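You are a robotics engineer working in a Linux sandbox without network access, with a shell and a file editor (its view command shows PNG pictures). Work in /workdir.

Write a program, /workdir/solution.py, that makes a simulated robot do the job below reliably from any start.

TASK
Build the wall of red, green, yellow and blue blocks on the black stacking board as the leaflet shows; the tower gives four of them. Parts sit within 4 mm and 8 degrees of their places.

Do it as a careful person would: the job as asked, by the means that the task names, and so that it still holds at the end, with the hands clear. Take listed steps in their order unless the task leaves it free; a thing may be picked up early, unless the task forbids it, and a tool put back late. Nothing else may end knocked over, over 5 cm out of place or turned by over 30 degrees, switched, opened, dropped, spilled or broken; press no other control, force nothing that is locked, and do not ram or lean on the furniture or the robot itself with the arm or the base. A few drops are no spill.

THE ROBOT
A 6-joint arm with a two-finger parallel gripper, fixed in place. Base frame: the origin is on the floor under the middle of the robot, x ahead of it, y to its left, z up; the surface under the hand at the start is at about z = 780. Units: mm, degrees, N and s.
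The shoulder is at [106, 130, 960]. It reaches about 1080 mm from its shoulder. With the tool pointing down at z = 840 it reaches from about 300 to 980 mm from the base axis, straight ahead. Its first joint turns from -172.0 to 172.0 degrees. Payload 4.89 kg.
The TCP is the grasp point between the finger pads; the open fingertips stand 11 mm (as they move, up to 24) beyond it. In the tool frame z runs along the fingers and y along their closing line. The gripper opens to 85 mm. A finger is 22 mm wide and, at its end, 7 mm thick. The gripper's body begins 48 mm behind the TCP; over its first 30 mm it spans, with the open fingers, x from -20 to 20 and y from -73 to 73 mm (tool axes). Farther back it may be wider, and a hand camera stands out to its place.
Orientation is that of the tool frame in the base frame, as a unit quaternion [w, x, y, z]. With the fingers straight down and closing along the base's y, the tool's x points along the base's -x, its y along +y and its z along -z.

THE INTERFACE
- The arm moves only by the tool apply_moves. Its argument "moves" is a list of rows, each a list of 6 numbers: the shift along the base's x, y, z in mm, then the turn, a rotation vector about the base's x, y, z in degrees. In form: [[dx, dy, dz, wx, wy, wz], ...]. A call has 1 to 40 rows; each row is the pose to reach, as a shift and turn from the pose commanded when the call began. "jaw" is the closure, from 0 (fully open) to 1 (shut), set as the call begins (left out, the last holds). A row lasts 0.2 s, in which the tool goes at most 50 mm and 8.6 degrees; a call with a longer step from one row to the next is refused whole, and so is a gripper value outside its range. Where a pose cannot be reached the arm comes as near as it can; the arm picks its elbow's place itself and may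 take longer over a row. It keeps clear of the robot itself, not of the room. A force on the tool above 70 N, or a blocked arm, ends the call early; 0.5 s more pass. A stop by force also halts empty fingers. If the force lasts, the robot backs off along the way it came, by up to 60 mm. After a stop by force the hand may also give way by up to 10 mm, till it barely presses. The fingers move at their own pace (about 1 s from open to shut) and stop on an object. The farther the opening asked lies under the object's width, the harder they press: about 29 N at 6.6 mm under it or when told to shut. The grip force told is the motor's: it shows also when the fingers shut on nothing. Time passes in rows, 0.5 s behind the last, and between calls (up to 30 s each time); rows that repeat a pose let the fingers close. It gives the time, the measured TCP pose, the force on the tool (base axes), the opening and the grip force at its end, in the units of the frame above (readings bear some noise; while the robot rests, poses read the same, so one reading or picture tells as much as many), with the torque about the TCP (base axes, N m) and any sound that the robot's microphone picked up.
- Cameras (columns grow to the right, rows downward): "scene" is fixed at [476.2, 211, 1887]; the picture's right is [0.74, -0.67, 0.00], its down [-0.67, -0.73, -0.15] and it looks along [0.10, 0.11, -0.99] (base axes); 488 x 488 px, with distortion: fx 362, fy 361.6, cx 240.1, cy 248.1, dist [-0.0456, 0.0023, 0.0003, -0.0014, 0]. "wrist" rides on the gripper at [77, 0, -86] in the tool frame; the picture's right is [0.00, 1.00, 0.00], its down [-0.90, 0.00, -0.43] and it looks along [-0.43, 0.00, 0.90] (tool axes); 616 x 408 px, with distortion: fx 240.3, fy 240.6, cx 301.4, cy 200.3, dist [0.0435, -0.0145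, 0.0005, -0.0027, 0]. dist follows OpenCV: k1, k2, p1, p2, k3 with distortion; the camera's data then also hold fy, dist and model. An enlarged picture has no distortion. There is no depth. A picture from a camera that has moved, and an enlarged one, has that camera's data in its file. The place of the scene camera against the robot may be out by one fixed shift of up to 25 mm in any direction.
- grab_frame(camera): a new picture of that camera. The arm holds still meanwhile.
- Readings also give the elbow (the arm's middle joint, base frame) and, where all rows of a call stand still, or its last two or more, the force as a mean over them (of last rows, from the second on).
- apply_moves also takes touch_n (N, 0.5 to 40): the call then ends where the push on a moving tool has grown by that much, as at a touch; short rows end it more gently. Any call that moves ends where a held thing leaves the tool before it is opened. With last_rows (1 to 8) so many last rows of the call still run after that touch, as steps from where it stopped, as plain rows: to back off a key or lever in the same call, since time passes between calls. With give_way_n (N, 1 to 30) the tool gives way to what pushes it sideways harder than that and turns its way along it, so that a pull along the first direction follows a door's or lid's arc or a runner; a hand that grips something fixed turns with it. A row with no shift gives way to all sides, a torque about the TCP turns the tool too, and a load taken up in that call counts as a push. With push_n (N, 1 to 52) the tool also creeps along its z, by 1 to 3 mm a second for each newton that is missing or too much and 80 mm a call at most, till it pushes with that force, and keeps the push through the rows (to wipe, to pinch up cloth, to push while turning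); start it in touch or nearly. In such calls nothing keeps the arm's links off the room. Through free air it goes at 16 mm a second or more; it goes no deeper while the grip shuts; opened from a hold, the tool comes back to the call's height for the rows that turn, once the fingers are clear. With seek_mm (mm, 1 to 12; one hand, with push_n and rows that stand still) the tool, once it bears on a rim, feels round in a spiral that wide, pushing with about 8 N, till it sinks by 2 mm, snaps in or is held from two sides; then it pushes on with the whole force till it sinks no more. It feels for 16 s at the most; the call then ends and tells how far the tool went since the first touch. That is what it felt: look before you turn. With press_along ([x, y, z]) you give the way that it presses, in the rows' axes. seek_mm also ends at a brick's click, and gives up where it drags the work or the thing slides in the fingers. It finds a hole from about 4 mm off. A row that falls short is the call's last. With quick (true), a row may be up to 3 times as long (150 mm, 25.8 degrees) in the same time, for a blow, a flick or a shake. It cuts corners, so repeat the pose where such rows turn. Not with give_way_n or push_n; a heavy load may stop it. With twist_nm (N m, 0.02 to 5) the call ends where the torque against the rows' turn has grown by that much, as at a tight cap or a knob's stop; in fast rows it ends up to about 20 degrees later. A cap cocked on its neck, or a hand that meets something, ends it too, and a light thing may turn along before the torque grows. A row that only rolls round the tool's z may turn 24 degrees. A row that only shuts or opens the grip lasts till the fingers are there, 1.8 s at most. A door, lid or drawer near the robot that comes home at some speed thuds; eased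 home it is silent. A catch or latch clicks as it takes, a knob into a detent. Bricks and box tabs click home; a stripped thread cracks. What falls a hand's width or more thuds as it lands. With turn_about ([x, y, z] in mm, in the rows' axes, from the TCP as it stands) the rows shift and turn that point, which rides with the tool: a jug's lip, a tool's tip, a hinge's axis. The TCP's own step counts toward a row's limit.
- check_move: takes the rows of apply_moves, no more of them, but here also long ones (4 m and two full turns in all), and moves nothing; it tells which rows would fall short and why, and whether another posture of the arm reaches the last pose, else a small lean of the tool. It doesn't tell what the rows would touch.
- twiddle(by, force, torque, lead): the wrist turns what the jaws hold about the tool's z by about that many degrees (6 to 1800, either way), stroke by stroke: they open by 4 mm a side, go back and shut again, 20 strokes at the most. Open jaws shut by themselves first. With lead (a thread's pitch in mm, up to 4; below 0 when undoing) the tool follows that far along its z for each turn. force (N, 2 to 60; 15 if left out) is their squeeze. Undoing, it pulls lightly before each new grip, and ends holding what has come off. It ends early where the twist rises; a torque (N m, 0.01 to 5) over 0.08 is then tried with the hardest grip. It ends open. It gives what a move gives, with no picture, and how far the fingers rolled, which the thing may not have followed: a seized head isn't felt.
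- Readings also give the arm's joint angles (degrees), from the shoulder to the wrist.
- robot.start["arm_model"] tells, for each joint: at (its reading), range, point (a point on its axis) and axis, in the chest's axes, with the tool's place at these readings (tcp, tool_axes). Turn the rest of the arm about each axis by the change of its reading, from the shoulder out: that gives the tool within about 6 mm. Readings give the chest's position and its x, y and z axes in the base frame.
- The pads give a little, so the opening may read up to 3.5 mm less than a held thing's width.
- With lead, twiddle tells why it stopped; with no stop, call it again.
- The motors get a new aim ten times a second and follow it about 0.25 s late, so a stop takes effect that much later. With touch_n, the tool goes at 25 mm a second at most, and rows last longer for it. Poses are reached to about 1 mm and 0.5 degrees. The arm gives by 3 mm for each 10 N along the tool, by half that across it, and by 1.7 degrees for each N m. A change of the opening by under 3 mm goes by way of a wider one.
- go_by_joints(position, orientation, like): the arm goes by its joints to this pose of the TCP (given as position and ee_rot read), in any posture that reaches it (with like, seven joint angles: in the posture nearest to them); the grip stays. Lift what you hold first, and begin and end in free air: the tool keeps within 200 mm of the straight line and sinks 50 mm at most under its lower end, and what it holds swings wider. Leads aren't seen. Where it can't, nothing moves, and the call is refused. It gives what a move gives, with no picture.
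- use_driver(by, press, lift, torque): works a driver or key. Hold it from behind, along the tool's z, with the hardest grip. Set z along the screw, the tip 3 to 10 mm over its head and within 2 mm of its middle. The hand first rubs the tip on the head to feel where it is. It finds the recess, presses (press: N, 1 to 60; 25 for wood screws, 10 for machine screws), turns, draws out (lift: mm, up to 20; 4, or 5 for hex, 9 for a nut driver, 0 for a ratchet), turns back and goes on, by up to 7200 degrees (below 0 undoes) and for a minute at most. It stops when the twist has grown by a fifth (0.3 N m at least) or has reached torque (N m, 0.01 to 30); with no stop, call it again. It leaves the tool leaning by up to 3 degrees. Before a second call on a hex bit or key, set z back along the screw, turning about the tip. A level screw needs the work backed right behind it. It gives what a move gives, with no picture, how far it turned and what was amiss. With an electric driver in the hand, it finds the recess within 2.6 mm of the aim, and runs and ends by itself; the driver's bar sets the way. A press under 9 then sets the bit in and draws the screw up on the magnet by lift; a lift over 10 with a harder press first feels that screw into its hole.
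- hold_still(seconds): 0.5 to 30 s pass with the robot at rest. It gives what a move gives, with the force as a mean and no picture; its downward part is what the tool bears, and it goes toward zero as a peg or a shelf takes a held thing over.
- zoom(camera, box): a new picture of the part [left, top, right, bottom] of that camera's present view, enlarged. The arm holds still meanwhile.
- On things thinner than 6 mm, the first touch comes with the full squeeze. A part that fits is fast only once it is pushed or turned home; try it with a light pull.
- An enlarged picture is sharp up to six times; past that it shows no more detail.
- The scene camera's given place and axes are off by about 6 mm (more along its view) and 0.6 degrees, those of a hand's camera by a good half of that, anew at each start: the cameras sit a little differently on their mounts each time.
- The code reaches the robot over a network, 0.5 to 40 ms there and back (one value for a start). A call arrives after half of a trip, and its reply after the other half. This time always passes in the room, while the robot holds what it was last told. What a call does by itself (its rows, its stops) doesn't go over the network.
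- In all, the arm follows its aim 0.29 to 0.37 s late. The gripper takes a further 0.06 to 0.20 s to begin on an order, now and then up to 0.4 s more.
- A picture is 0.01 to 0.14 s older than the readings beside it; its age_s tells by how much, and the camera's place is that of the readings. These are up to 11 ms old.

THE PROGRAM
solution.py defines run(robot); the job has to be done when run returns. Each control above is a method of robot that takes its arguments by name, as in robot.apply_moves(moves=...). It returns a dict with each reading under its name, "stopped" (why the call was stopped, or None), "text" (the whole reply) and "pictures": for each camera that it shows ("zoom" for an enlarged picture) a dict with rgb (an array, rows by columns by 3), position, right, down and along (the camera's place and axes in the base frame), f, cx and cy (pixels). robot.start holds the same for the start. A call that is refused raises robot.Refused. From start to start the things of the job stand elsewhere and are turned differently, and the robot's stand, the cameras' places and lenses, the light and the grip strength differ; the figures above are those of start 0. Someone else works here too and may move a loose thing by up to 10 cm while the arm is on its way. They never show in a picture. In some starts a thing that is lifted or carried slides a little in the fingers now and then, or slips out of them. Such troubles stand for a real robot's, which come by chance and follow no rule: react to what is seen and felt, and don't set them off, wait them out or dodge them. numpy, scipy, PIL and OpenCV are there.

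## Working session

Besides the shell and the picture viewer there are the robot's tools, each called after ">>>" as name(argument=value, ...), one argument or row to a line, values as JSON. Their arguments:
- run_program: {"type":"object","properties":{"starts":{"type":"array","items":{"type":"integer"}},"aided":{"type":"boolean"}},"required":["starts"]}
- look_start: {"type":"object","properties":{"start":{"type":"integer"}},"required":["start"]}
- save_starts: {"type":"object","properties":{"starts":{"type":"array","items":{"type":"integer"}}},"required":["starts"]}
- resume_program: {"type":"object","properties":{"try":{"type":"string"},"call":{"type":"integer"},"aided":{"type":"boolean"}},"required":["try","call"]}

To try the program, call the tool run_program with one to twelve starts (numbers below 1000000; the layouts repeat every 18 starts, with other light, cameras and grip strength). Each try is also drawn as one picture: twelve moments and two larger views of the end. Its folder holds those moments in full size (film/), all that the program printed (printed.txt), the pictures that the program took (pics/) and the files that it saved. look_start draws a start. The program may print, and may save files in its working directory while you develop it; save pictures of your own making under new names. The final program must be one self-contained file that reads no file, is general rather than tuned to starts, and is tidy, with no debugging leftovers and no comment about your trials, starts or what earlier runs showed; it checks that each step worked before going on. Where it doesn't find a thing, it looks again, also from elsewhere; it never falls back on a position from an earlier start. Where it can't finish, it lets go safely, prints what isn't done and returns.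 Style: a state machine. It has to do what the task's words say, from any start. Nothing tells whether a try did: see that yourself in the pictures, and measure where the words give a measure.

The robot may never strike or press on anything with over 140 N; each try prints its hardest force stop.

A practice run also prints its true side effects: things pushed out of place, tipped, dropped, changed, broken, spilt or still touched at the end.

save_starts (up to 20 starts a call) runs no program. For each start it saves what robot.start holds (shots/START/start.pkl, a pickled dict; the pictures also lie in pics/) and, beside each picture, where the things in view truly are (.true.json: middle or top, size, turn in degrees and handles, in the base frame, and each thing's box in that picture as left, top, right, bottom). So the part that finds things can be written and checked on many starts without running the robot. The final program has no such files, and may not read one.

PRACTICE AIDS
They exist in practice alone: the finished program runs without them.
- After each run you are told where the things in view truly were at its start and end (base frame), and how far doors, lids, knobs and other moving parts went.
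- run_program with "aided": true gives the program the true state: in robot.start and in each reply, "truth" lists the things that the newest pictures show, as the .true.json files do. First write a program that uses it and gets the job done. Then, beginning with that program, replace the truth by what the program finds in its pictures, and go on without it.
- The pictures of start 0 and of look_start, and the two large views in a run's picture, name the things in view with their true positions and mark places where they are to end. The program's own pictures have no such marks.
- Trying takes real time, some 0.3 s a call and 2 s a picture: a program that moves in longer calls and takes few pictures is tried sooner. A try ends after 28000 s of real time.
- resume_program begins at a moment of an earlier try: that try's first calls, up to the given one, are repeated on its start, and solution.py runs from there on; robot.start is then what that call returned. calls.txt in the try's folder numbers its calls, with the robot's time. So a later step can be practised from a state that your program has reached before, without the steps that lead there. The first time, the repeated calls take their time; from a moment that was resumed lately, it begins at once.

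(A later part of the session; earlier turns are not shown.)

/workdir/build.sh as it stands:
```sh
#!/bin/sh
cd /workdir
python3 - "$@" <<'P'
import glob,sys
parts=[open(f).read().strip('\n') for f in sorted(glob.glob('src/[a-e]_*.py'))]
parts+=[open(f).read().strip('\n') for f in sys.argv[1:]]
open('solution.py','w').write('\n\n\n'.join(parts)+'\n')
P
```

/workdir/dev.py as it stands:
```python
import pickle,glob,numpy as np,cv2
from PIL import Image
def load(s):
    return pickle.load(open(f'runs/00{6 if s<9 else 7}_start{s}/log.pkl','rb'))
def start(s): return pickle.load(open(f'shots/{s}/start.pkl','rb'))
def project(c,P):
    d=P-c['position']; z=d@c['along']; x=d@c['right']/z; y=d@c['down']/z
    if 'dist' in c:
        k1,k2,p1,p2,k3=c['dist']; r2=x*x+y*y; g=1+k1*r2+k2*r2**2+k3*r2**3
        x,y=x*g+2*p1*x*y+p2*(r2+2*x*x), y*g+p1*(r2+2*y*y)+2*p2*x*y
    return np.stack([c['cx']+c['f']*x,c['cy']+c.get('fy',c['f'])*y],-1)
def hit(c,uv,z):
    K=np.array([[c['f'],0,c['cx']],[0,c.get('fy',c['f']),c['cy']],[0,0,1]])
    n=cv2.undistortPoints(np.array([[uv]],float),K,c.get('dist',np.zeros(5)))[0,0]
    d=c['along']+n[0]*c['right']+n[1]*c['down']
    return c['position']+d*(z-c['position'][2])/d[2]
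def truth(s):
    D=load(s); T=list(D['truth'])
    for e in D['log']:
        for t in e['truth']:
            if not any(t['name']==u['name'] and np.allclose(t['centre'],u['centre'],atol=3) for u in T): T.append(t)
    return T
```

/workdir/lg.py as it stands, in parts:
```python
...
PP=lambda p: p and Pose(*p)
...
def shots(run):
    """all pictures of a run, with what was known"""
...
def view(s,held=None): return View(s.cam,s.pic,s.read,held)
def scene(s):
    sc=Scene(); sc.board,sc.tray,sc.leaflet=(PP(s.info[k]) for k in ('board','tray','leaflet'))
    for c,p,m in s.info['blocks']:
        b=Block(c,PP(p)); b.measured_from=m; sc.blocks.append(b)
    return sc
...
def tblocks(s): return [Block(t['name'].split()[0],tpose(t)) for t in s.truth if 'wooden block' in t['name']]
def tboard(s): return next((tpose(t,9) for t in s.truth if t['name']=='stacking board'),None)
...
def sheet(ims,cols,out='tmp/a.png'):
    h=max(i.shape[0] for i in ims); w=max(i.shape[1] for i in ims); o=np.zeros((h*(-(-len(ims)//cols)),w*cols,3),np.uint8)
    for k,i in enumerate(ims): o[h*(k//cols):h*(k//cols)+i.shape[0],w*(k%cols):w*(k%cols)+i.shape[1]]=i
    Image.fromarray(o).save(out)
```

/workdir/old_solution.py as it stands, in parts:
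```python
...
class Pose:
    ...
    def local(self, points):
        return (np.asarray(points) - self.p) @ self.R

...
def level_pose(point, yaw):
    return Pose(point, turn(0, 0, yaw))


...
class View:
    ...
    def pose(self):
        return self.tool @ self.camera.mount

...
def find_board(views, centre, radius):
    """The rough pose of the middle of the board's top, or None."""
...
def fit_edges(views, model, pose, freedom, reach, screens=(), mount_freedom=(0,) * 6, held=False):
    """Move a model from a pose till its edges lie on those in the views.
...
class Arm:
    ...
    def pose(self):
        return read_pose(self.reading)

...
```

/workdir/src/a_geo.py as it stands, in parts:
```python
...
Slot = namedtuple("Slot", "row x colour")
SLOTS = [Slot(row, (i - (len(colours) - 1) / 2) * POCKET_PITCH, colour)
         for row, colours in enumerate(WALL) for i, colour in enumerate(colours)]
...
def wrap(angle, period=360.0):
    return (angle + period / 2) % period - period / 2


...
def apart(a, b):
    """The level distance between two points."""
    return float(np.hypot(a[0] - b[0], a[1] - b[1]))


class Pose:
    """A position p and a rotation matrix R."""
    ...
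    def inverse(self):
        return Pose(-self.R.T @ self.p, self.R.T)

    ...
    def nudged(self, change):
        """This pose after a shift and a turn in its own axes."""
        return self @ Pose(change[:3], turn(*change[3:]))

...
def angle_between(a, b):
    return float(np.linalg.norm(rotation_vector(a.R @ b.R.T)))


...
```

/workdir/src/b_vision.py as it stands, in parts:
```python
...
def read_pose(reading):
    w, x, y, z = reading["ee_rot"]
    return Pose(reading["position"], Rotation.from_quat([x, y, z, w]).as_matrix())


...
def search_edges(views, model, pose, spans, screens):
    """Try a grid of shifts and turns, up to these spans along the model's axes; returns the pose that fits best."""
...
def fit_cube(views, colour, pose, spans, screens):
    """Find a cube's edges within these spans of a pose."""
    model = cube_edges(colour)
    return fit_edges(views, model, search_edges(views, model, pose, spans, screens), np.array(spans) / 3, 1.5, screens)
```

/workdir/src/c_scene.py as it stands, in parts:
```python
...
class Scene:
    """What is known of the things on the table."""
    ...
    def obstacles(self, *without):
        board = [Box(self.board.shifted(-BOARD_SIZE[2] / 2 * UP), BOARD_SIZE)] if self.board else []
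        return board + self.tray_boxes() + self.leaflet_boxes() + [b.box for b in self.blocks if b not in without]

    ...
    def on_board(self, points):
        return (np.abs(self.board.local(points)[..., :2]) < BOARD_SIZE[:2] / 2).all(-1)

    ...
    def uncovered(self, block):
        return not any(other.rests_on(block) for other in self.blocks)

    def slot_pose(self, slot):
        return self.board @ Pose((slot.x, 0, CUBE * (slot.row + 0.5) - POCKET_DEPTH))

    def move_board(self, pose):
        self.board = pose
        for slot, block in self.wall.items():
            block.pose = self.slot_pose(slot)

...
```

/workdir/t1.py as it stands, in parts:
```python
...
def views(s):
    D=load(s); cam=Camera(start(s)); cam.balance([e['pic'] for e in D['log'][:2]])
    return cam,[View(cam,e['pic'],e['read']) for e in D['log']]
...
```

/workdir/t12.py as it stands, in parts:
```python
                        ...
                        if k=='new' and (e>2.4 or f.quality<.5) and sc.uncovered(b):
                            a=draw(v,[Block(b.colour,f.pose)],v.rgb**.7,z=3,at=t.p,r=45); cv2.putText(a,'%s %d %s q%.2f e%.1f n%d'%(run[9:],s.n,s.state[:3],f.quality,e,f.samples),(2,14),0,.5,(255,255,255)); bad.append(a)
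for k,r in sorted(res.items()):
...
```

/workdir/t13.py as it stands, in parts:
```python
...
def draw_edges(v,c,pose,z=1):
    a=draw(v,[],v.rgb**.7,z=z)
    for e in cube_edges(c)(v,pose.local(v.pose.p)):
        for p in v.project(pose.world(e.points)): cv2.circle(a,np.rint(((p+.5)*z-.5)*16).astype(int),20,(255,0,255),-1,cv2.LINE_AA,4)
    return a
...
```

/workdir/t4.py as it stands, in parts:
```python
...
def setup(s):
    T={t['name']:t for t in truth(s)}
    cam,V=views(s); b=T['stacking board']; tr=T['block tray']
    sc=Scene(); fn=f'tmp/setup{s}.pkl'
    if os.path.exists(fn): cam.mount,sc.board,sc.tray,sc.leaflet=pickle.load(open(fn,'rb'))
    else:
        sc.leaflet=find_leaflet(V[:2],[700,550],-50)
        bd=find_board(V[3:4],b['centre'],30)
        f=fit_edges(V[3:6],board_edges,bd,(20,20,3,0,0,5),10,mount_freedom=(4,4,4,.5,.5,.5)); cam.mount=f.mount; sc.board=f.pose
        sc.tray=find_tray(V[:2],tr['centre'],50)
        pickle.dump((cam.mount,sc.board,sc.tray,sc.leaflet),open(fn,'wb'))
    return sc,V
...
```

```bash
cd /workdir && cat t1.py | head -24; sed -i 's/(20,20,3,0,0,5),10,mount_freedom/(20,20,0,0,0,5),10,(),mount_freedom/' t4.py; rm -f tmp/setup*.pkl; sed -i "s/        sc.tray=find_tray(V\[:2\]/        print('   calib q %.2f n %d'%(f.quality,f.samples),np.round(f.pose.p-b['centre'],1),round(wrap(f.pose.yaw-b['yaw']),1),np.round((cam.given_mount.inverse()@f.mount).p,1))\n&/" t4.py; python3 t4.py
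```

```text
import sys,time
from dev import load,start,truth,Image
import solution
from solution import *
def views(s):
    D=load(s); cam=Camera(start(s)); cam.balance([e['pic'] for e in D['log'][:2]])
    return cam,[View(cam,e['pic'],e['read']) for e in D['log']]
def err(p,t,per=360):
    return 'None' if p is None else '%.2f(%3.0f %3.0f %3.0f)'%(DEBUG[-1],*(p.p-t['centre'])[:2],wrap(p.yaw-t['yaw'],per))
if __name__=='__main__':
  for s in range(18):
    T={t['name']:t for t in truth(s)}
    cam,V=views(s); b=T['stacking board']; tr=T['block tray']
    t0=time.time();o=[s,'board',err(find_board(V[:2],[550,350],450),b)]; t1=time.time()
    bd=find_board(V[3:4],b['centre'],100); o+=[err(bd,b)]
    f=fit_edges(V[3:6],board_edges,bd,(20,20,3,0,0,5),10,mount_freedom=(4,4,4,.5,.5,.5)); cam.mount=f.mount
    o+=['cal %.2f'%f.quality,np.round(f.pose.p-b['centre']-[0,0,9],1),'tray']
    for F in (lambda v:v.rgb[...,0]-v.rgb[...,2], lambda v:np.clip((v.rgb[...,0]-v.rgb[...,2])/(v.rgb[...,0]+v.rgb[...,2]+.2),.12,.3)):
        solution.TRAYF=F
        o+=[err(find_tray(V[:2],[650,250],450),tr,180),err(find_tray(V[6:],tr['centre'],100),tr,180)]
    print(*o)
  print(t1-t0)
   calib q 0.98 n 421 [-0.  -0.4  9. ] -0.2 [-2.8 -0.9 -0.2]
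0 4.5s 
   calib q 0.96 n 420 [0.4 0.4 9. ] 0.1 [-1.5 -0.3 -2.9]
1 5.9s r2 1.4/8 minf
   calib q 0.97 n 421 [0.6 0.2 9. ] 0.3 [ 0.8  0.2 -6.7]
2 4.9s MISS red wo [442.0, 731.0, 867.0]
   calib q 1.00 n 422 [ 0.1 -0.1  9. ] 0.4 [-1.  -0.7  4.1]
3 3.9s 
   calib q 0.86 n 424 [  0.5 -13.6   9. ] 0.3 [-4.5  0.2  0.4]
4 7.3s b0 10.9/5 minf; FALSE red [499. 778. 798.] minf; FALSE red [503. 780. 832.] minf; FALSE green [415. 596. 798.] minf; g0 9.3/39 minf; FALSE yellow [801. -25. 802.] minf; FALSE yellow [687. 124. 798.] minf; FALSE white [739.   8. 802.] minf; MISS green  [413.0, 611.0, 797.0]; MISS yellow [800.0, -8.0, 802.0]; MISS blue w [486.0, 767.0, 937.0]; MISS red wo [486.0, 767.0, 902.0]; MISS red wo [486.0, 767.0, 867.0]; MISS yellow [687.0, 139.0, 797.0]; MISS red wo [487.0, 768.0, 832.0]; MISS plain  [487.0, 768.0, 797.0]; MISS white  [734.0, 28.0, 802.0]; MISS orange [692.0, -20.0, 802.0]
   calib q 0.99 n 420 [-0.4  0.2  9. ] 0.6 [ 3.5  0.3 -4.2]
5 5.8s r2 1.5/8 minf
   calib q 0.99 n 421 [-0.6 -0.3  9. ] -0.1 [-1.9  0.6  4.4]
6 4.3s r2 1.1/9 minf
   calib q 1.00 n 421 [-0.3  0.1  9. ] -0.4 [-1.6  2.2  3.2]
7 5.5s FALSE blue [959. 319. 798.] minf
   calib q 0.98 n 397 [0.2 0.1 9. ] 0.4 [  2.6  -0.8 -10.1]
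8 4.0s w0 5.5/9 minf; MISS orange [730.0, 3.0, 802.0]
   calib q 0.91 n 420 [-0.1 -0.   9. ] -0.2 [ 2.  -0.6 -2.7]
9 4.3s 
   calib q 1.00 n 397 [-0.1  0.5  9. ] 0.2 [-1.6 -1.6 -4.3]
10 5.2s 
   calib q 1.00 n 395 [0.3 0.1 9. ] 0.1 [ 1.6 -4.7 -2.5]
11 4.5s 
   calib q 0.94 n 420 [-0.4 -0.   9. ] 0.4 [ 3.8 -1.3  8.3]
12 4.7s r2 0.9/8 minf
   calib q 0.96 n 419 [0.2 0.4 9. ] 0.6 [ 2.7  0.4 -1.2]
13 4.8s r2 1.6/9 minf; MISS red wo [430.0, 685.0, 902.0]
   calib q 0.99 n 398 [0.7 0.2 9. ] 0.4 [ 0.1 -4.4  2.4]
14 6.2s 
   calib q 0.98 n 421 [-0.7  0.   9. ] -0.0 [-0.3 -2.1 -0.5]
15 4.8s 
   calib q 0.98 n 397 [-0.4 -0.2  9. ] -0.3 [-0.5 -4.6 -6.6]
16 6.8s w0 7.0/17 minf
   calib q 0.97 n 421 [-0.2 -0.5  9. ] -0.3 [ 1.8 -0.2  3.9]
17 5.3s r2 0.7/9 minf
```

```bash
cd /workdir && cat > t16.py <<'E'
from t1 import *
import old_solution as old
for s in range(18):
    T={t['name']:t for t in truth(s)}; b=T['stacking board']; tb=level_pose(np.array(b['centre'])+[0,0,9],b['yaw'])
    cam,V=views(s); o=[s]
    bd=find_board(V[3:4],b['centre'],30); o+=[np.round(tb.local(bd.p)[:2],1)]
    g=search_edges(V[3:4],board_edges,bd,(14,8,0,0,0,3),()); o+=[np.round(tb.local(g.p)[:2],1)]
    for p in (bd,g):
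        f=fit_edges(V[3:6],board_edges,p,(20,20,0,0,0,5),10,(),mount_freedom=(4,4,4,.5,.5,.5)); o+=['q%.2f'%f.quality,np.round(tb.local(f.pose.p)[:2],1)]
    print(*o)
E
python3 t16.py
```

```text
0 [2.8 4.5] [2.8 0.5] q0.98 [-0.3  0.2] q0.98 [-0.3  0.2]
1 [ 1.7 -0. ] [-1.8  3. ] q0.96 [-0.2  0.5] q0.96 [-0.2  0.5]
2 [ 2.9 -2.4] [4.7 0.6] q0.97 [-0.5  0.3] q0.97 [-0.5  0.3]
3 [-4.2 -4.3] [-0.7 -1.3] q1.00 [ 0.1 -0.1] q1.00 [ 0.1 -0.1]
4 [-11.6   6.6] [-6.3  3.6] q0.86 [-9.8  9.4] q0.96 [ 0.3 -0.5]
5 [ 3.4 -3. ] [ 1.6 -0. ] q0.99 [-0.4 -0.1] q0.99 [-0.4 -0.1]
6 [ 3.1 -1.2] [-0.4 -4.2] q0.99 [ 0.6 -0.2] q0.99 [ 0.6 -0.2]
7 [-4.7  0.9] [0.6 4.9] q1.00 [-0.1  0.3] q1.00 [-0.1  0.3]
8 [0. 0.] [-1.8  3. ] q0.98 [0.1 0.2] q0.98 [0.1 0.2]
9 [2.2 4.3] [-1.3  0.3] q0.91 [0.1 0.1] q0.91 [0.1 0.1]
10 [1.6 1.4] [-1.9 -1.6] q1.00 [ 0.1 -0.5] q1.00 [ 0.1 -0.5]
11 [-7.4 -1.2] [-3.9 -4.2] q1.00 [ 0.1 -0.3] q1.00 [ 0.1 -0.3]
12 [ 3.5 -5.1] [ 5.2 -2.1] q0.94 [-0.3 -0.3] q0.94 [-0.3 -0.3]
13 [-0.1 -2.7] [5.1 0.3] q0.96 [-0.   0.4] q0.96 [-0.   0.4]
14 [-6.1 -1.9] [ 0.9 -4.9] q0.99 [ 0.6 -0.4] q0.99 [ 0.6 -0.4]
15 [-7.  -3.6] [-3.5 -1.6] q0.98 [-0.5 -0.5] q0.98 [-0.5 -0.5]
16 [2.2 2. ] [2.2 5. ] q0.98 [ 0.4 -0.2] q0.98 [ 0.4 -0.2]
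17 [ 2.5 -3.6] [ 2.5 -0.6] q0.97 [ 0.5 -0.1] q0.97 [ 0.5 -0.1]
```

```bash
cd /workdir && cat > t16.py <<'E'
from t1 import *
rng=np.random.default_rng(1); fails={}; qs={}
for s in range(18):
    T={t['name']:t for t in truth(s)}; b=T['stacking board']; tb=level_pose(np.array(b['centre'])+[0,0,9],b['yaw'])
    cam,V=views(s); V=V[3:6]
    true=fit_edges(V,board_edges,tb,(20,20,0,0,0,5),10,(),mount_freedom=(4,4,4,.5,.5,.5)).mount
    for k in range(4):
        cam.mount=true.nudged(rng.normal(size=6)*[3,3,5,.45,.45,.45])
        a=find_board(V[:1],b['centre'],30); c=find_board(V,b['centre'],30)
        for name,p,reach in (('one',a,10),('one+search',a and search_edges(V[:1],board_edges,a,(14,8,0,0,0,3),()),10),('all',c,10),('all16',c,16),('all+search',c and search_edges(V,board_edges,c,(14,8,0,0,0,3),()),10)):
            if p is None: fails.setdefault(name,[]).append((s,'none')); continue
            f=fit_edges(V,board_edges,p,(20,20,0,0,0,5),reach,(),mount_freedom=(4,4,4,.5,.5,.5))
            if apart(f.pose.p,tb.p)>1.5: fails.setdefault(name,[]).append((s,round(apart(f.pose.p,tb.p),1),round(f.quality,2)))
            else: qs.setdefault(name,[]).append(f.quality)
for k in qs: print(k,'min q %.2f'%min(qs[k]),fails.get(k))
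E
python3 t16.py
```

```text
one min q 0.91 [(1, 13.5, 0.86), (1, 9.7, 0.76), (1, 13.5, 0.86), (5, 10.5, 0.79), (8, 9.7, 0.73), (11, 9.9, 0.76), (15, 10.7, 0.79)]
one+search min q 0.91 [(1, 9.7, 0.76), (5, 10.5, 0.79), (11, 6.9, 0.76), (13, 10.2, 0.72)]
all min q 0.91 [(0, 20.1, 0.38), (1, 9.7, 0.76), (5, 10.5, 0.79), (8, 14.6, 0.5), (13, 10.2, 0.72), (15, 10.7, 0.79)]
all16 min q 0.91 [(0, 9.8, 0.78), (1, 9.7, 0.76), (5, 10.5, 0.79), (8, 14.6, 0.5)]
all+search min q 0.91 [(0, 13.9, 0.45), (1, 9.7, 0.76), (5, 10.5, 0.79), (8, 14.6, 0.5), (11, 6.9, 0.76), (13, 10.2, 0.72)]
```

```bash
cd /workdir && cat > t16.py <<'E'
from t1 import *
rng=np.random.default_rng(1); fails={}; qs={}
for s in range(18):
    T={t['name']:t for t in truth(s)}; b=T['stacking board']; tb=level_pose(np.array(b['centre'])+[0,0,9],b['yaw'])
    cam,V=views(s); V=V[3:6]
    true=fit_edges(V,board_edges,tb,(20,20,0,0,0,5),10,(),mount_freedom=(4,4,4,.5,.5,.5)).mount
    for k in range(5):
        cam.mount=true.nudged(rng.normal(size=6)*[3,3,5,.45,.45,.45]); t0=time.time()
        a=find_board(V[:1],b['centre'],30)
        F=[fit_edges(V,board_edges,a.nudged(np.array([x,y,0,0,0,0])),(20,20,0,0,0,5),10,(),mount_freedom=(4,4,4,.5,.5,.5)) for x,y in itertools.product((0,-8,8),repeat=2)]
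        f=max(F,key=lambda f:f.quality); name='multi'
        if apart(f.pose.p,tb.p)>1.5: fails.setdefault(name,[]).append((s,round(apart(f.pose.p,tb.p),1),round(f.quality,2)))
        else: qs.setdefault(name,[]).append((f.quality,sum(apart(g.pose.p,tb.p)<1.5 for g in F)))
for k in qs: print(k,np.min(qs[k],0),np.bincount(np.array(qs[k])[:,1].astype(int)),fails.get(k),time.time()-t0)
E
python3 t16.py
```

```text
multi [0.90617284 2.        ] [ 0  0  5  5 22 14 31  4  3  5] [(4, 10.0, 0.73)] 1.5761590003967285
```

```bash
cd /workdir && cat > ed.py <<'E'
def sub(f,a,b):
    s=open(f).read(); assert s.count(a)==1,(f,a,s.count(a)); open(f,'w').write(s.replace(a,b))
def between(f,a,b,new):
    s=open(f).read(); assert s.count(a)==1,(f,a,s.count(a)); i=s.index(a); j=s.index(b,i); open(f,'w').write(s[:i]+new+s[j:])
A,B,C,D,E,Z=('src/%s.py'%n for n in 'a_geo b_vision c_scene d_arm e_job z_dev'.split())
E
python3 - <<'E'
from ed import *
open(B,'a').write('''

def fit_board(views, rough, screens, mount_freedom=(0,) * 6):
    """The best of the fits that start from places round a rough pose of the board."""
    starts = [rough @ Pose((x, y, 0)) for x, y in itertools.product((0, -6, 6, -12, 12), repeat=2)]
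    return max((fit_edges(views, board_edges, start, (20, 20, 0, 0, 0, 5), 10, screens, mount_freedom)
                for start in starts), key=lambda fit: fit.quality)
''')
between(E,"        scene = self.scene\n        for search in (False, True):","    def measure_held",'''        scene, screens = self.scene, [block.box for block in self.scene.blocks]
        fit = fit_edges(views, board_edges, scene.board, (5, 5, 0, 0, 0, 2), 4, screens)
        if fit.quality < 0.88 and (rough := find_board(views, scene.board.p, 130)):
            other = fit_board(views, rough, screens)
            fit = other if other.quality > fit.quality + 0.05 else fit
        if fit.quality > 0.6 and max(apart(fit.pose.p, scene.board.p), angle_between(fit.pose, scene.board)) > slack:
            scene.move_board(fit.pose)
            self.doubt = True
        return fit.quality > 0.6

''')
between(E,"        fit = rough and fit_edges(views","            scene.board = None",'''        fit = rough and fit_board(views, rough, [block.box for block in scene.blocks], (4, 4, 4, 0.5, 0.5, 0.5))
        if not fit or fit.quality < 0.8:
''')
E
./build.sh; cat > t9.py <<'E'
from lg import *
for run in sys.argv[1:]:
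    S=shots(run); res={}
    for s in S:
        if s.state in('carry','release','inspect') and tboard(s) and not s.zoom:
            tb=tboard(s); v=view(s,PP(s.next['held']) if s.state=='carry' else None)
            if np.linalg.norm(v.pose.p-tb.p)>330 or s.state=='carry' and not s.info['slot']: continue
            f=fit_edges([v],board_edges,tb,(5,5,0,0,0,2),4,[b.box for b in tblocks(s)])
            res.setdefault('board '+s.state,[]).append([*tb.local(f.pose.p)[:2],wrap(f.pose.yaw-tb.yaw),f.quality,f.samples])
    print(run)
    for k,r in sorted(res.items()):
        r=np.array(r); print('  %-18s n=%3d mean'%(k,len(r)),r[:,:3].mean(0),'sd',r[:,:3].std(0),'max',abs(r[:,:3]).max(0),'q %.2f min %.2f'%(r[:,3].mean(),r[:,3].min()),'n %d min %d'%(r[:,4].mean(),r[:,4].min()))
E
python3 t9.py 009_start2 009_start3 009_start8 009_start12
```

```text
009_start2
  board carry        n= 14 mean [-0.7  0.2  0.3] sd [0.5 0.1 0. ] max [1.2 0.3 0.4] q 0.95 min 0.82 n 80 min 53
  board inspect      n=  9 mean [-0.3  0.6  0.4] sd [0.1 0.1 0. ] max [0.4 0.7 0.4] q 1.00 min 1.00 n 109 min 107
  board release      n= 15 mean [-0.7  0.1  0.3] sd [0.4 0.2 0.1] max [1.6 0.5 0.4] q 0.98 min 0.89 n 99 min 22
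009_start3
  board carry        n= 32 mean [ 0.3 -0.   0.5] sd [0.4 0.2 0.1] max [1.4 0.5 0.6] q 0.99 min 0.94 n 78 min 52
  board inspect      n= 28 mean [-0.   0.1  0.4] sd [0.1 0.1 0. ] max [0.2 0.3 0.5] q 1.00 min 1.00 n 112 min 105
  board release      n= 45 mean [0.4 0.3 0.4] sd [0.4 0.5 0.1] max [1.4 1.3 0.5] q 1.00 min 0.96 n 97 min 63
009_start8
  board carry        n= 10 mean [ 0.1 -0.2 -0.5] sd [0.2 0.1 0.3] max [0.6 0.4 0.7] q 0.98 min 0.94 n 86 min 53
  board inspect      n=  2 mean [-0.2 -0.4 -0.6] sd [0. 0. 0.] max [0.2 0.4 0.7] q 1.00 min 1.00 n 106 min 106
  board release      n= 10 mean [-0.1 -0.2 -0.6] sd [0.3 0.3 0. ] max [0.5 0.7 0.6] q 0.99 min 0.96 n 117 min 63
009_start12
  board carry        n= 12 mean [-0.  -0.4  0.4] sd [0.3 0.1 0. ] max [0.7 0.6 0.4] q 0.97 min 0.84 n 76 min 51
  board inspect      n=  5 mean [-0.1 -0.5  0.4] sd [0.1 0.1 0. ] max [0.2 0.7 0.4] q 1.00 min 1.00 n 113 min 106
  board release      n= 14 mean [-0.3 -0.2  0.4] sd [0.3 0.3 0.1] max [0.8 0.6 0.5] q 1.00 min 0.97 n 107 min 34
```

```bash
cd /workdir && ./build.sh src/z_dev.py && python3 -m pyflakes solution.py 2>&1 | head; rm runs/009_start[23]/log.pkl.bak 2>/dev/null
```

```text
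python3.13: No module named pyflakes
```

>>> run_program(
  starts=[2,3,4,1],
  aided=true,
)

```text
start 2: the program ran to its end; ended at 299 s after 164 calls; force stops 0; side effects: none; picture: runs/010_start2/film.png
truly, at the start (base frame, mm): stacking board middle [525.0, 384.0, 789.0], turned -129.0 degrees; green wooden block middle [391.0, 679.0, 797.0], turned -2.0 degrees; yellow wooden block middle [748.0, 26.0, 802.0], turned 64.0 degrees; blue wooden block middle [443.0, 731.0, 937.0], turned 17.0 degrees; red wooden block middle [443.0, 731.0, 902.0], turned 12.0 degrees; red wooden block middle [442.0, 731.0, 867.0], turned 10.0 degrees; green wooden block middle [350.0, 613.0, 797.0], turned -151.0 degrees; yellow wooden block middle [564.0, 174.0, 797.0], turned -167.0 degrees; blue wooden block middle [371.0, 403.0, 797.0], turned 77.0 degrees; red wooden block middle [443.0, 732.0, 832.0], turned 13.0 degrees; plain wooden block middle [443.0, 732.0, 797.0], turned 9.0 degrees
truly, at the end (base frame, mm): stacking board middle [525.0, 384.0, 789.0], turned -129.0 degrees; green wooden block middle [524.0, 383.0, 842.0], turned -38.0 degrees; yellow wooden block middle [493.0, 344.0, 842.0], turned 52.0 degrees; blue wooden block middle [509.0, 364.0, 807.0], turned 52.0 degrees; red wooden block middle [477.0, 325.0, 807.0], turned 52.0 degrees; red wooden block middle [557.0, 423.0, 842.0], turned 51.0 degrees; green wooden block middle [571.0, 443.0, 807.0], turned -129.0 degrees; yellow wooden block middle [541.0, 403.0, 807.0], turned -129.0 degrees; blue wooden block middle [540.0, 403.0, 877.0], turned 52.0 degrees; red wooden block middle [510.0, 364.0, 877.0], turned 51.0 degrees
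truly, parts that move: pendant enabling bar slides from 0 (shut) to 2 (open) mm: -0 at the start, -0 to -0 on the way, -0 at the end; green test key slides from 0 (shut) to 2 (open) mm: -0 at the start, -0 to -0 on the way, -0 at the end; tester power switch turns from -18 (shut) to 18 (open) degrees: -18 at the start, -18 to -18 on the way, -18 at the end
blue block set in the wall; 1 in place
red block set in the wall; 2 in place
yellow block set in the wall; 3 in place
green block set in the wall; 4 in place
red block set in the wall; 5 in place
yellow block set in the wall; 6 in place
green block set in the wall; 7 in place
red block set in the wall; 8 in place
blue block set in the wall; 9 in place
the wall is built

start 3: the program ran to its end; ended at 379 s after 197 calls; force stops 0; side effects: none; picture: runs/010_start3/film.png
truly, at the start (base frame, mm): stacking board middle [542.0, 267.0, 789.0], turned -16.0 degrees; green wooden block middle [324.0, 663.0, 797.0], turned 83.0 degrees; yellow wooden block middle [845.0, 72.0, 802.0], turned -64.0 degrees; blue wooden block middle [459.0, 805.0, 937.0], turned 18.0 degrees; red wooden block middle [459.0, 805.0, 902.0], turned 13.0 degrees; red wooden block middle [459.0, 805.0, 867.0], turned 11.0 degrees; green wooden block middle [494.0, 737.0, 797.0], turned 144.0 degrees; yellow wooden block middle [782.0, 354.0, 797.0], turned 135.0 degrees; blue wooden block middle [494.0, 473.0, 797.0], turned -93.0 degrees; red wooden block middle [460.0, 805.0, 832.0], turned 14.0 degrees; orange wooden block middle [759.0, 57.0, 802.0], turned 49.0 degrees; white wooden block middle [793.0, 111.0, 802.0], turned 61.0 degrees; block tray middle [831.0, 103.0, 793.0], turned 56.0 degrees
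truly, at the end (base frame, mm): stacking board middle [542.0, 267.0, 789.0], turned -16.0 degrees; green wooden block middle [469.0, 288.0, 807.0], turned -15.0 degrees; yellow wooden block middle [517.0, 274.0, 807.0], turned -16.0 degrees; blue wooden block middle [566.0, 261.0, 807.0], turned -16.0 degrees; red wooden block middle [614.0, 247.0, 807.0], turned -106.0 degrees; red wooden block middle [492.0, 281.0, 842.0], turned -15.0 degrees; green wooden block middle [540.0, 267.0, 842.0], turned 164.0 degrees; yellow wooden block middle [589.0, 254.0, 842.0], turned 74.0 degrees; blue wooden block middle [516.0, 275.0, 877.0], turned -105.0 degrees; red wooden block middle [565.0, 260.0, 877.0], turned -16.0 degrees
truly, parts that move: pendant enabling bar slides from 0 (shut) to 2 (open) mm: -0 at the start, -0 to -0 on the way, -0 at the end; green test key slides from 0 (shut) to 2 (open) mm: -0 at the start, -0 to -0 on the way, -0 at the end; tester power switch turns from -18 (shut) to 18 (open) degrees: -18 at the start, -18 to -18 on the way, -18 at the end; pendant speed key slides from 0 (shut) to 2 (open) mm: -0 at the start, -0 to -0 on the way, -0 at the end
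blue block set in the wall; 1 in place
red block set in the wall; 2 in place
green block set in the wall; 3 in place
yellow block set in the wall; 4 in place
red block set in the wall; 5 in place
yellow block set in the wall; 6 in place
green block set in the wall; 7 in place
red block set in the wall; 8 in place
blue block set in the wall; 9 in place
the blue block of row 3 has to be set anew
blue block set in the wall; 9 in place
the blue block of row 3 has to be set anew
blue block set in the wall; 9 in place
the wall is built

start 4: the program ran to its end; ended at 306 s after 161 calls; force stops 0; side effects: none; picture: runs/010_start4/film.png
truly, at the start (base frame, mm): stacking board middle [582.0, 272.0, 789.0], turned 136.0 degrees; green wooden block middle [413.0, 611.0, 797.0], turned 59.0 degrees; yellow wooden block middle [800.0, -8.0, 802.0], turned 89.0 degrees; blue wooden block middle [486.0, 767.0, 937.0], turned 35.0 degrees; red wooden block middle [486.0, 767.0, 902.0], turned 30.0 degrees; red wooden block middle [486.0, 767.0, 867.0], turned 28.0 degrees; green wooden block middle [592.0, 430.0, 797.0], turned -3.0 degrees; yellow wooden block middle [687.0, 139.0, 797.0], turned 170.0 degrees; blue wooden block middle [416.0, 332.0, 797.0], turned -77.0 degrees; red wooden block middle [487.0, 768.0, 832.0], turned 31.0 degrees; plain wooden block middle [487.0, 768.0, 797.0], turned 27.0 degrees
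truly, at the end (base frame, mm): stacking board middle [582.0, 272.0, 789.0], turned 136.0 degrees; green wooden block middle [582.0, 272.0, 842.0], turned -44.0 degrees; yellow wooden block middle [546.0, 306.0, 842.0], turned 47.0 degrees; blue wooden block middle [564.0, 290.0, 807.0], turned -43.0 degrees; red wooden block middle [527.0, 323.0, 807.0], turned -43.0 degrees; red wooden block middle [618.0, 237.0, 842.0], turned 47.0 degrees; green wooden block middle [637.0, 220.0, 807.0], turned -44.0 degrees; yellow wooden block middle [601.0, 255.0, 807.0], turned 136.0 degrees; blue wooden block middle [599.0, 256.0, 877.0], turned -134.0 degrees; red wooden block middle [563.0, 289.0, 877.0], turned 47.0 degrees
truly, parts that move: pendant enabling bar slides from 0 (shut) to 2 (open) mm: -0 at the start, -0 to -0 on the way, -0 at the end; pendant speed key slides from 0 (shut) to 2 (open) mm: -0 at the start, -0 to -0 on the way, -0 at the end; pendant store key slides from 0 (shut) to 2 (open) mm: -0 at the start, -0 to -0 on the way, -0 at the end; green test key slides from 0 (shut) to 2 (open) mm: -0 at the start, -0 to -0 on the way, -0 at the end; tester power switch turns from -18 (shut) to 18 (open) degrees: -18 at the start, -18 to -18 on the way, -18 at the end
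blue block set in the wall; 1 in place
red block set in the wall; 2 in place
yellow block set in the wall; 3 in place
green block set in the wall; 4 in place
red block set in the wall; 5 in place
green block set in the wall; 6 in place
yellow block set in the wall; 7 in place
red block set in the wall; 8 in place
blue block set in the wall; 9 in place
the wall is built

start 1: the program ran to its end; ended at 321 s after 162 calls; force stops 0; side effects: none; picture: runs/010_start1/film.png
truly, at the start (base frame, mm): stacking board middle [655.0, 239.0, 789.0], turned -63.0 degrees; green wooden block middle [557.0, 371.0, 797.0], turned -141.0 degrees; yellow wooden block middle [814.0, -13.0, 802.0], turned -102.0 degrees; blue wooden block middle [498.0, 690.0, 937.0], turned 42.0 degrees; red wooden block middle [499.0, 691.0, 902.0], turned 37.0 degrees; red wooden block middle [498.0, 690.0, 867.0], turned 35.0 degrees; green wooden block middle [427.0, 287.0, 797.0], turned -93.0 degrees; yellow wooden block middle [620.0, -94.0, 797.0], turned -176.0 degrees; blue wooden block middle [281.0, 458.0, 797.0], turned 160.0 degrees; red wooden block middle [499.0, 691.0, 832.0], turned 38.0 degrees
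truly, at the end (base frame, mm): stacking board middle [655.0, 239.0, 789.0], turned -63.0 degrees; green wooden block middle [655.0, 239.0, 842.0], turned 117.0 degrees; yellow wooden block middle [678.0, 197.0, 842.0], turned -153.0 degrees; blue wooden block middle [667.0, 218.0, 807.0], turned -63.0 degrees; red wooden block middle [689.0, 174.0, 807.0], turned -63.0 degrees; red wooden block middle [632.0, 285.0, 842.0], turned -63.0 degrees; green wooden block middle [621.0, 307.0, 807.0], turned -153.0 degrees; yellow wooden block middle [645.0, 262.0, 807.0], turned -63.0 degrees; blue wooden block middle [645.0, 261.0, 877.0], turned -153.0 degrees; red wooden block middle [666.0, 218.0, 877.0], turned -63.0 degrees
truly, parts that move: pendant enabling bar slides from 0 (shut) to 2 (open) mm: -0 at the start, -0 to -0 on the way, -0 at the end; green test key slides from 0 (shut) to 2 (open) mm: -0 at the start, -0 to -0 on the way, -0 at the end
blue block set in the wall; 1 in place
red block set in the wall; 2 in place
green block set in the wall; 3 in place
yellow block set in the wall; 4 in place
red block set in the wall; 5 in place
green block set in the wall; 6 in place
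yellow block set in the wall; 7 in place
red block set in the wall; 8 in place
blue block set in the wall; 9 in place
the wall is built
```

```bash
cd /workdir && cat > score.py <<'E'
# true errors in the wall at the last inspection, and the check's own measurements
from lg import *
ims=[]
for run in sys.argv[1:]:
    S=shots(run); I=[s for s in S if s.state=='inspect' and not s.zoom]
    if not I: print(run,'no inspect'); continue
    s=I[-1]; sc=Scene(); sc.board=tboard(s); o=[]
    for sl in SLOTS:
        p=sc.slot_pose(sl); b=min(tblocks(s),key=lambda b:np.linalg.norm(b.pose.p-p.p))
        o.append('%.1f%s'%(np.linalg.norm(b.pose.p-p.p),'' if b.colour==sl.colour else '!'))
    R={}
    for s in S:
        if s.zoom and s.state in('inspect','release'):
            sc=scene(s); v=view(s); T=tblocks(s)
            for b in sc.blocks:
                if sc.on_board(b.pose.p) and (s.state=='inspect' or apart(b.pose.p,v.tool.p)<20 and sc.uncovered(b)):
                    t=min(T,key=lambda t:np.linalg.norm(t.pose.p-b.pose.p))
                    f=fit_cube([v],b.colour,b.pose,sc.SPANS,sc.obstacles(b)); e=apart(f.pose.p,t.pose.p)
                    R.setdefault(s.state,[]).append([e,apart(f.pose.p,b.pose.p),angle_between(f.pose,b.pose),f.quality,f.samples])
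                    if f.quality<.65 or e>2 or apart(f.pose.p,b.pose.p)>2.7:
                        from t13 import draw_edges
                        a=draw_edges(v,b.colour,f.pose); cv2.putText(a,'%s %d %s q%.2f e%.1f n%d'%(run,s.n,b.colour,f.quality,e,f.samples),(2,18),0,.7,(255,255,0),2); ims.append(a)
    print(run,'true off',*o,'|',*['%s err %.1f/%.1f off<%.1f ang<%.1f q>%.2f n>%d;'%(k[:3],np.median(np.array(r)[:,0]),*np.max(r,0)[:3],*np.min(r,0)[3:]) for k,r in R.items()])
if ims: sheet(ims[:9],3); print(len(ims),'bad')
E
python3 score.py 010_start2 010_start3 010_start4 010_start1
```

```text
010_start2 true off 1.6 0.6 0.4 0.5 0.3 1.4 0.9 1.0 1.0 | rel err 0.8/1.3 off<1.3 ang<0.7 q>0.89 n>66; ins err 1.2/1.6 off<1.6 ang<3.3 q>0.79 n>20;
010_start3 true off 0.4 0.8 1.0 1.1 1.6 2.0 1.7 2.1 1.2 | rel err 1.1/1.5 off<1.7 ang<0.2 q>0.85 n>66; ins err 1.2/2.4 off<3.6 ang<6.4 q>0.74 n>17;
010_start4 true off 0.8 1.0 0.5 1.6 0.3 0.0 1.0 1.9 1.0 | rel err 0.4/1.0 off<1.9 ang<0.2 q>0.89 n>66; ins err 0.5/4.1 off<2.4 ang<3.9 q>0.86 n>17;
010_start1 true off 0.7 1.5 1.6 2.4 1.1 0.0 2.9 1.5 1.5 | rel err 1.4/1.6 off<1.7 ang<0.4 q>0.98 n>66; ins err 1.2/2.3 off<2.7 ang<7.5 q>0.89 n>18;
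11 bad
```

View /workdir/tmp/a.png

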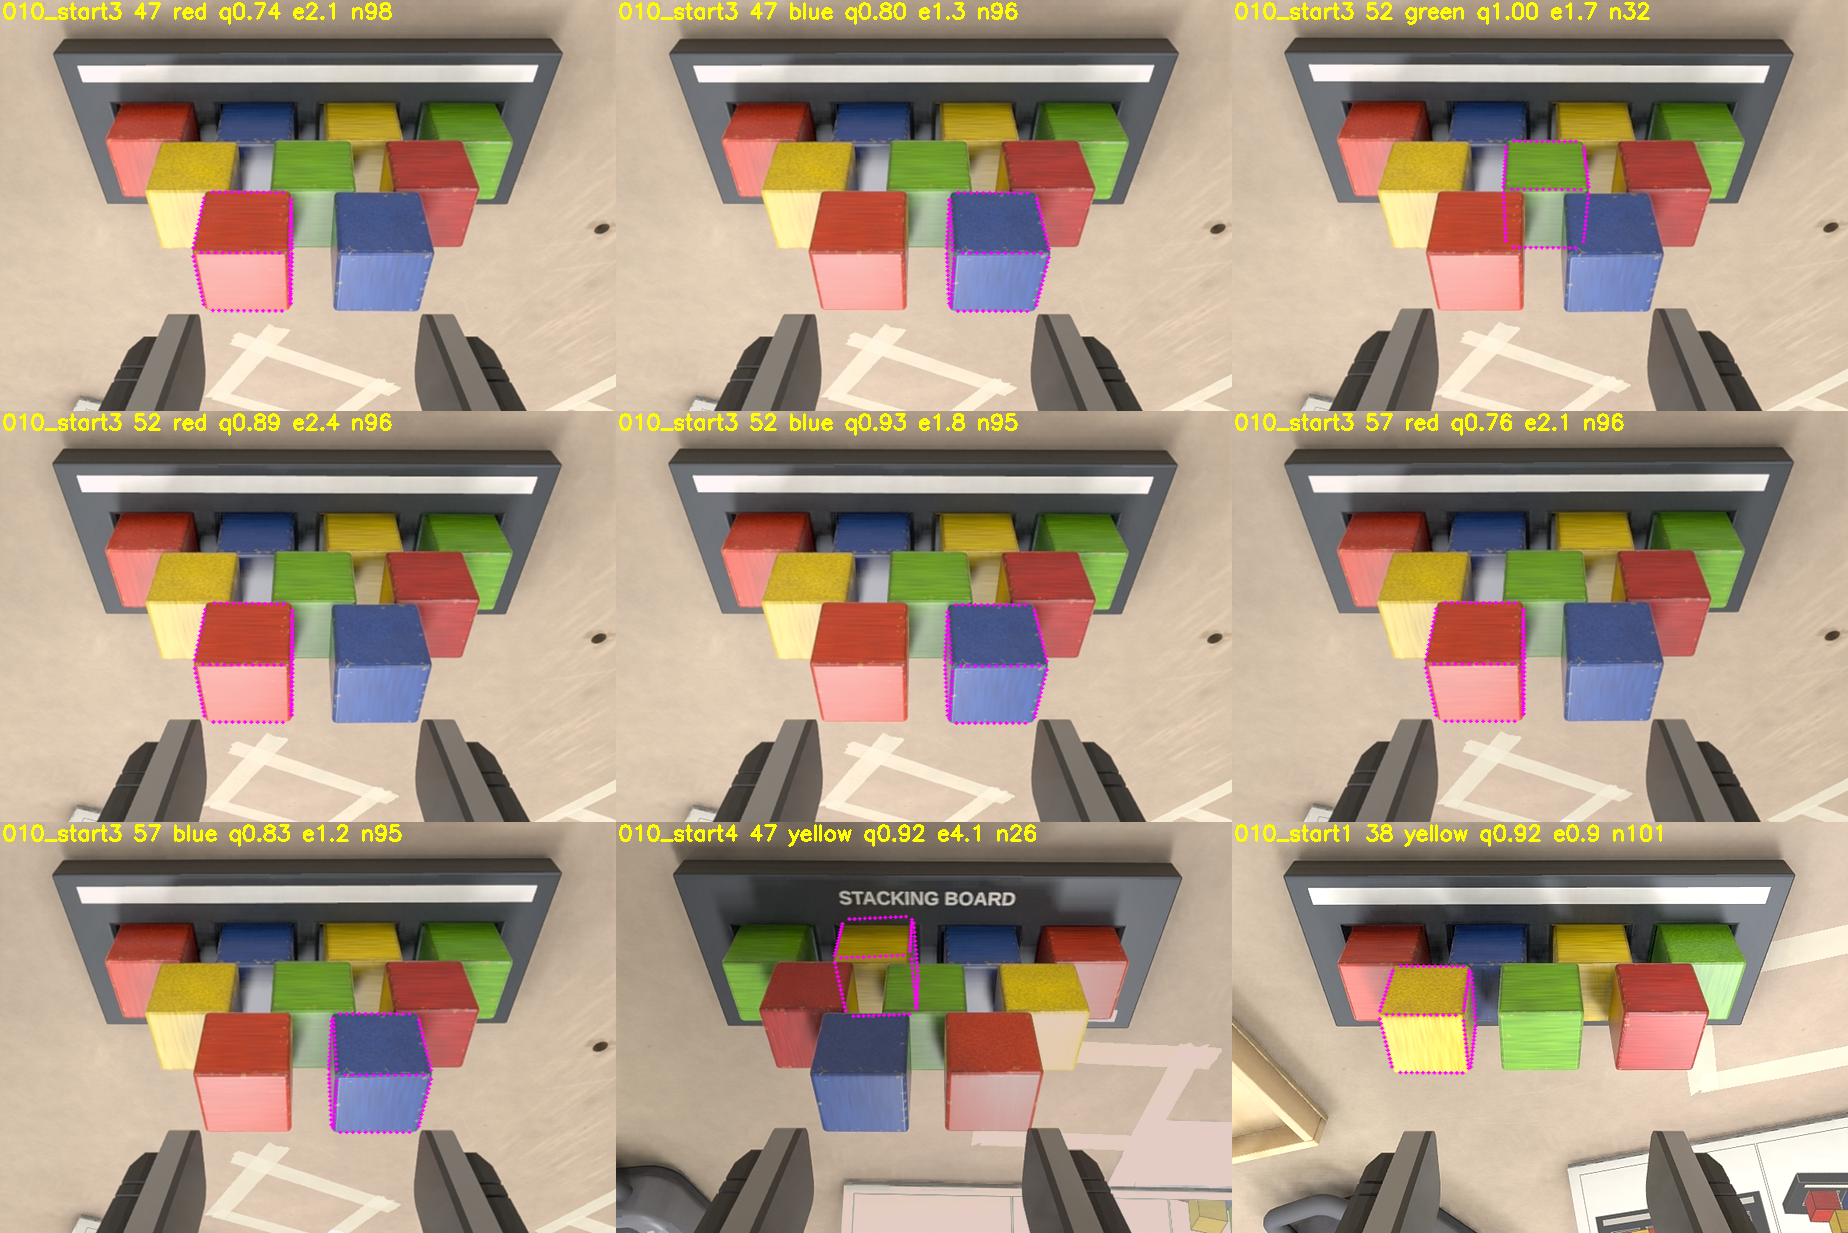

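```bash
cd /workdir && cat > t17.py <<'E'
from lg import *
for run in sys.argv[1:]:
    S=shots(run); start,log=pickle.load(open(f'runs/{run}/log.pkl','rb')); print(run)
    last=[s for s in S if s.state=='inspect' and s.zoom][-1]; vl=view(last); scl=scene(last)
    tb=tboard([s for s in S if s.state=='inspect' and not s.zoom][-1])
    print('  board est-true',tb.local(scl.board.p)[:2],'%.1f'%wrap(scl.board.yaw-tb.yaw), 'mount',(S[0].cam.given_mount.inverse()@S[0].cam.mount).p)
    prev=None
    for i,(name,kw,r,info) in enumerate(log):
        if info['state']=='release' and prev[3]['state']=='set_down' and info['slot'] and info['slot'][0]>0:
            sl=Slot(*info['slot']); sc=Scene(); sc.board=PP(info['board']); place=sc.slot_pose(sl); tool=read_pose(prev[2])
            off=place.local((tool@PP(prev[3]['held'])).p); off2=place.local((read_pose(r)@PP(prev[3]['held'])).p)
            s=next(s for s in S if s.call>i); t=min(tblocks(s),key=lambda b:np.linalg.norm(b.pose.p-place.p))
            z=[s for s in S if s.call<=i][-1]; tz=min(tblocks(z),key=lambda b:np.linalg.norm(b.pose.p-view(z).tool.p)); e=((view(z).tool@PP(prev[3]['held'])).p-tz.pose.p)@place.R
            b=min(scl.blocks,key=lambda b:np.linalg.norm(b.pose.p-place.p)); f=fit_cube([vl],b.colour,b.pose,scl.SPANS,scl.obstacles(b))
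            print('  ',sl.row,'%5.0f'%sl.x,'F',np.array(prev[2]['contact_force'])@place.R,'felt off',off[:2],'opened',off2[:2],'held-true',e[:2],'true off',tb.local(t.pose.p)[:2]-[sl.x,0],'inspect off',b.pose.local(f.pose.p)[:2],'toolx %.0f'%(tool.R[:,0]@place.R[:,0]))
        prev=log[i]
E
python3 t17.py 010_start2 010_start3 010_start4 010_start1
```

```text
010_start2
  board est-true [-0.4  0.5] 0.3 mount [ 0.8  0.3 -6.4]
   1   -50 F [-0.8  0.7  0.1] felt off [-0.3 -0.1] opened [-0.3 -0.1] held-true [-0.6  0.1] true off [-0.   0.3] inspect off [0.1 0.8] toolx 1
   1    50 F [-0.1 -0.7  0. ] felt off [ 0.4 -0.9] opened [ 0.4 -0.9] held-true [-1.2 -0.3] true off [0.8 0.3] inspect off [1.1 0.3] toolx 1
   1     0 F [ 0.3 -0.7  1.4] felt off [ 0.7 -0.6] opened [ 0.8 -0.5] held-true [-1.4 -0.2] true off [ 1.4 -0.1] inspect off [1.6 0.3] toolx 1
   2    25 F [ 0.9 -0.6  0.6] felt off [-0.1  0.2] opened [-0.1  0.2] held-true [-0.8 -0. ] true off [-0.2  0.9] inspect off [0.3 0.9] toolx 1
   2   -25 F [-0.8 -1.4  1.2] felt off [ 0.  -0.7] opened [ 0.  -0.7] held-true [-1.   0.2] true off [ 1.  -0.3] inspect off [ 0.7 -0.1] toolx 1
010_start3
  board est-true [-0.2  0. ] 0.4 mount [-1.5 -0.3  4.1]
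   1   -50 F [0.4 0.3 0.5] felt off [-0.5 -0.6] opened [-0.5 -0.6] held-true [1.2 0.3] true off [-1.2 -1.3] inspect off [-2.2  0.5] toolx -1
   1    50 F [ 0.5 -0.4  0.7] felt off [-0.3  0.5] opened [0.4 0.7] held-true [0.8 0.1] true off [-1.6  0.5] inspect off [-1.8  1.2] toolx -1
   1     0 F [-0.3 -0.4 -0.1] felt off [-0.8 -0.3] opened [-0.8 -0.3] held-true [ 1.  -0.3] true off [-1.9 -0.6] inspect off [-2.4  0.7] toolx -1
   2    25 F [-0.   0.8 -0.4] felt off [ 0.1 -0. ] opened [ 0.1 -0. ] held-true [1.3 0.4] true off [-1.2 -0.4] inspect off [-1.2  1.5] toolx -1
   2   -25 F [ 1.4 -0.4  0.6] felt off [-1.2  0.5] opened [-1.2  0.5] held-true [1.6 0.3] true off [-3.   0.2] inspect off [-2.1  1.8] toolx -1
   2   -25 F [0.2 0.8 0.3] felt off [-0.1  0.9] opened [-0.1  0.9] held-true [1.4 0.2] true off [-1.   0.8] inspect off [-2.1  1.8] toolx -1
   2   -25 F [ 0.7 -0.5 -0.1] felt off [-0.5  0. ] opened [-0.5  0. ] held-true [1.  0.1] true off [-2.   0.5] inspect off [-2.1  1.8] toolx -1
010_start4
  board est-true [0.6 0.6] 0.5 mount [3.8 2.  2.7]
   1   -50 F [-0.3 -0.3  1.1] felt off [-0.2  0.4] opened [-0.2  0.5] held-true [0.2 0.3] true off [0.2 0.2] inspect off [-0.1 -0.3] toolx -1
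   1     0 F [0.4 0.3 1.2] felt off [-0.4 -0.4] opened [-0.3 -0.4] held-true [ 0.9 -0. ] true off [0. 0.] inspect off [-0.4 -1.1] toolx 1
   1    50 F [ 0.1 -0.1  0.1] felt off [-0.7 -0.1] opened [-0.8 -0.1] held-true [ 0.2 -0.1] true off [-0.9  0.6] inspect off [-0.9 -0.5] toolx 1
   2    25 F [-0.  -0.8  0.8] felt off [0.  0.7] opened [0.1 0.6] held-true [ 0.4 -0.2] true off [0.3 1. ] inspect off [-0.  -0.3] toolx 1
   2   -25 F [-0.3  0.3 -0.1] felt off [ 0.3 -0.3] opened [ 0.3 -0.3] held-true [-1.4  0.2] true off [ 1.9 -0.3] inspect off [ 0.9 -1.6] toolx 1
010_start1
  board est-true [-0.5  0.7] -0.1 mount [-1.7 -0.2 -3.1]
   1   -50 F [ 0.9  0.3 -0.3] felt off [ 0.6 -0.3] opened [ 0.6 -0.4] held-true [ 0.9 -0.5] true off [-1.   0.4] inspect off [-1.2  0.6] toolx -1
   1     0 F [-0.8  0.5  0.7] felt off [ 1.  -0.3] opened [ 1.  -0.3] held-true [ 0.7 -0.2] true off [0. 0.] inspect off [-0.2  0.3] toolx -1
   1    50 F [-0.3  0.6  1.2] felt off [-0.6  1.1] opened [-0.6  1. ] held-true [1.3 0.1] true off [-2.5  1.4] inspect off [-1.8  1.8] toolx -1
   2    25 F [ 0.6 -0.1  0.5] felt off [-0.2  0.7] opened [-0.2  0.7] held-true [ 1.7 -0.1] true off [-1.5  0.3] inspect off [-1.3  1.6] toolx -1
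   2   -25 F [ 0.3 -0.1  0.8] felt off [-0.5  1. ] opened [-0.5  1. ] held-true [-1.2 -0. ] true off [1.1 1.1] inspect off [0.5 2.4] toolx 1
```

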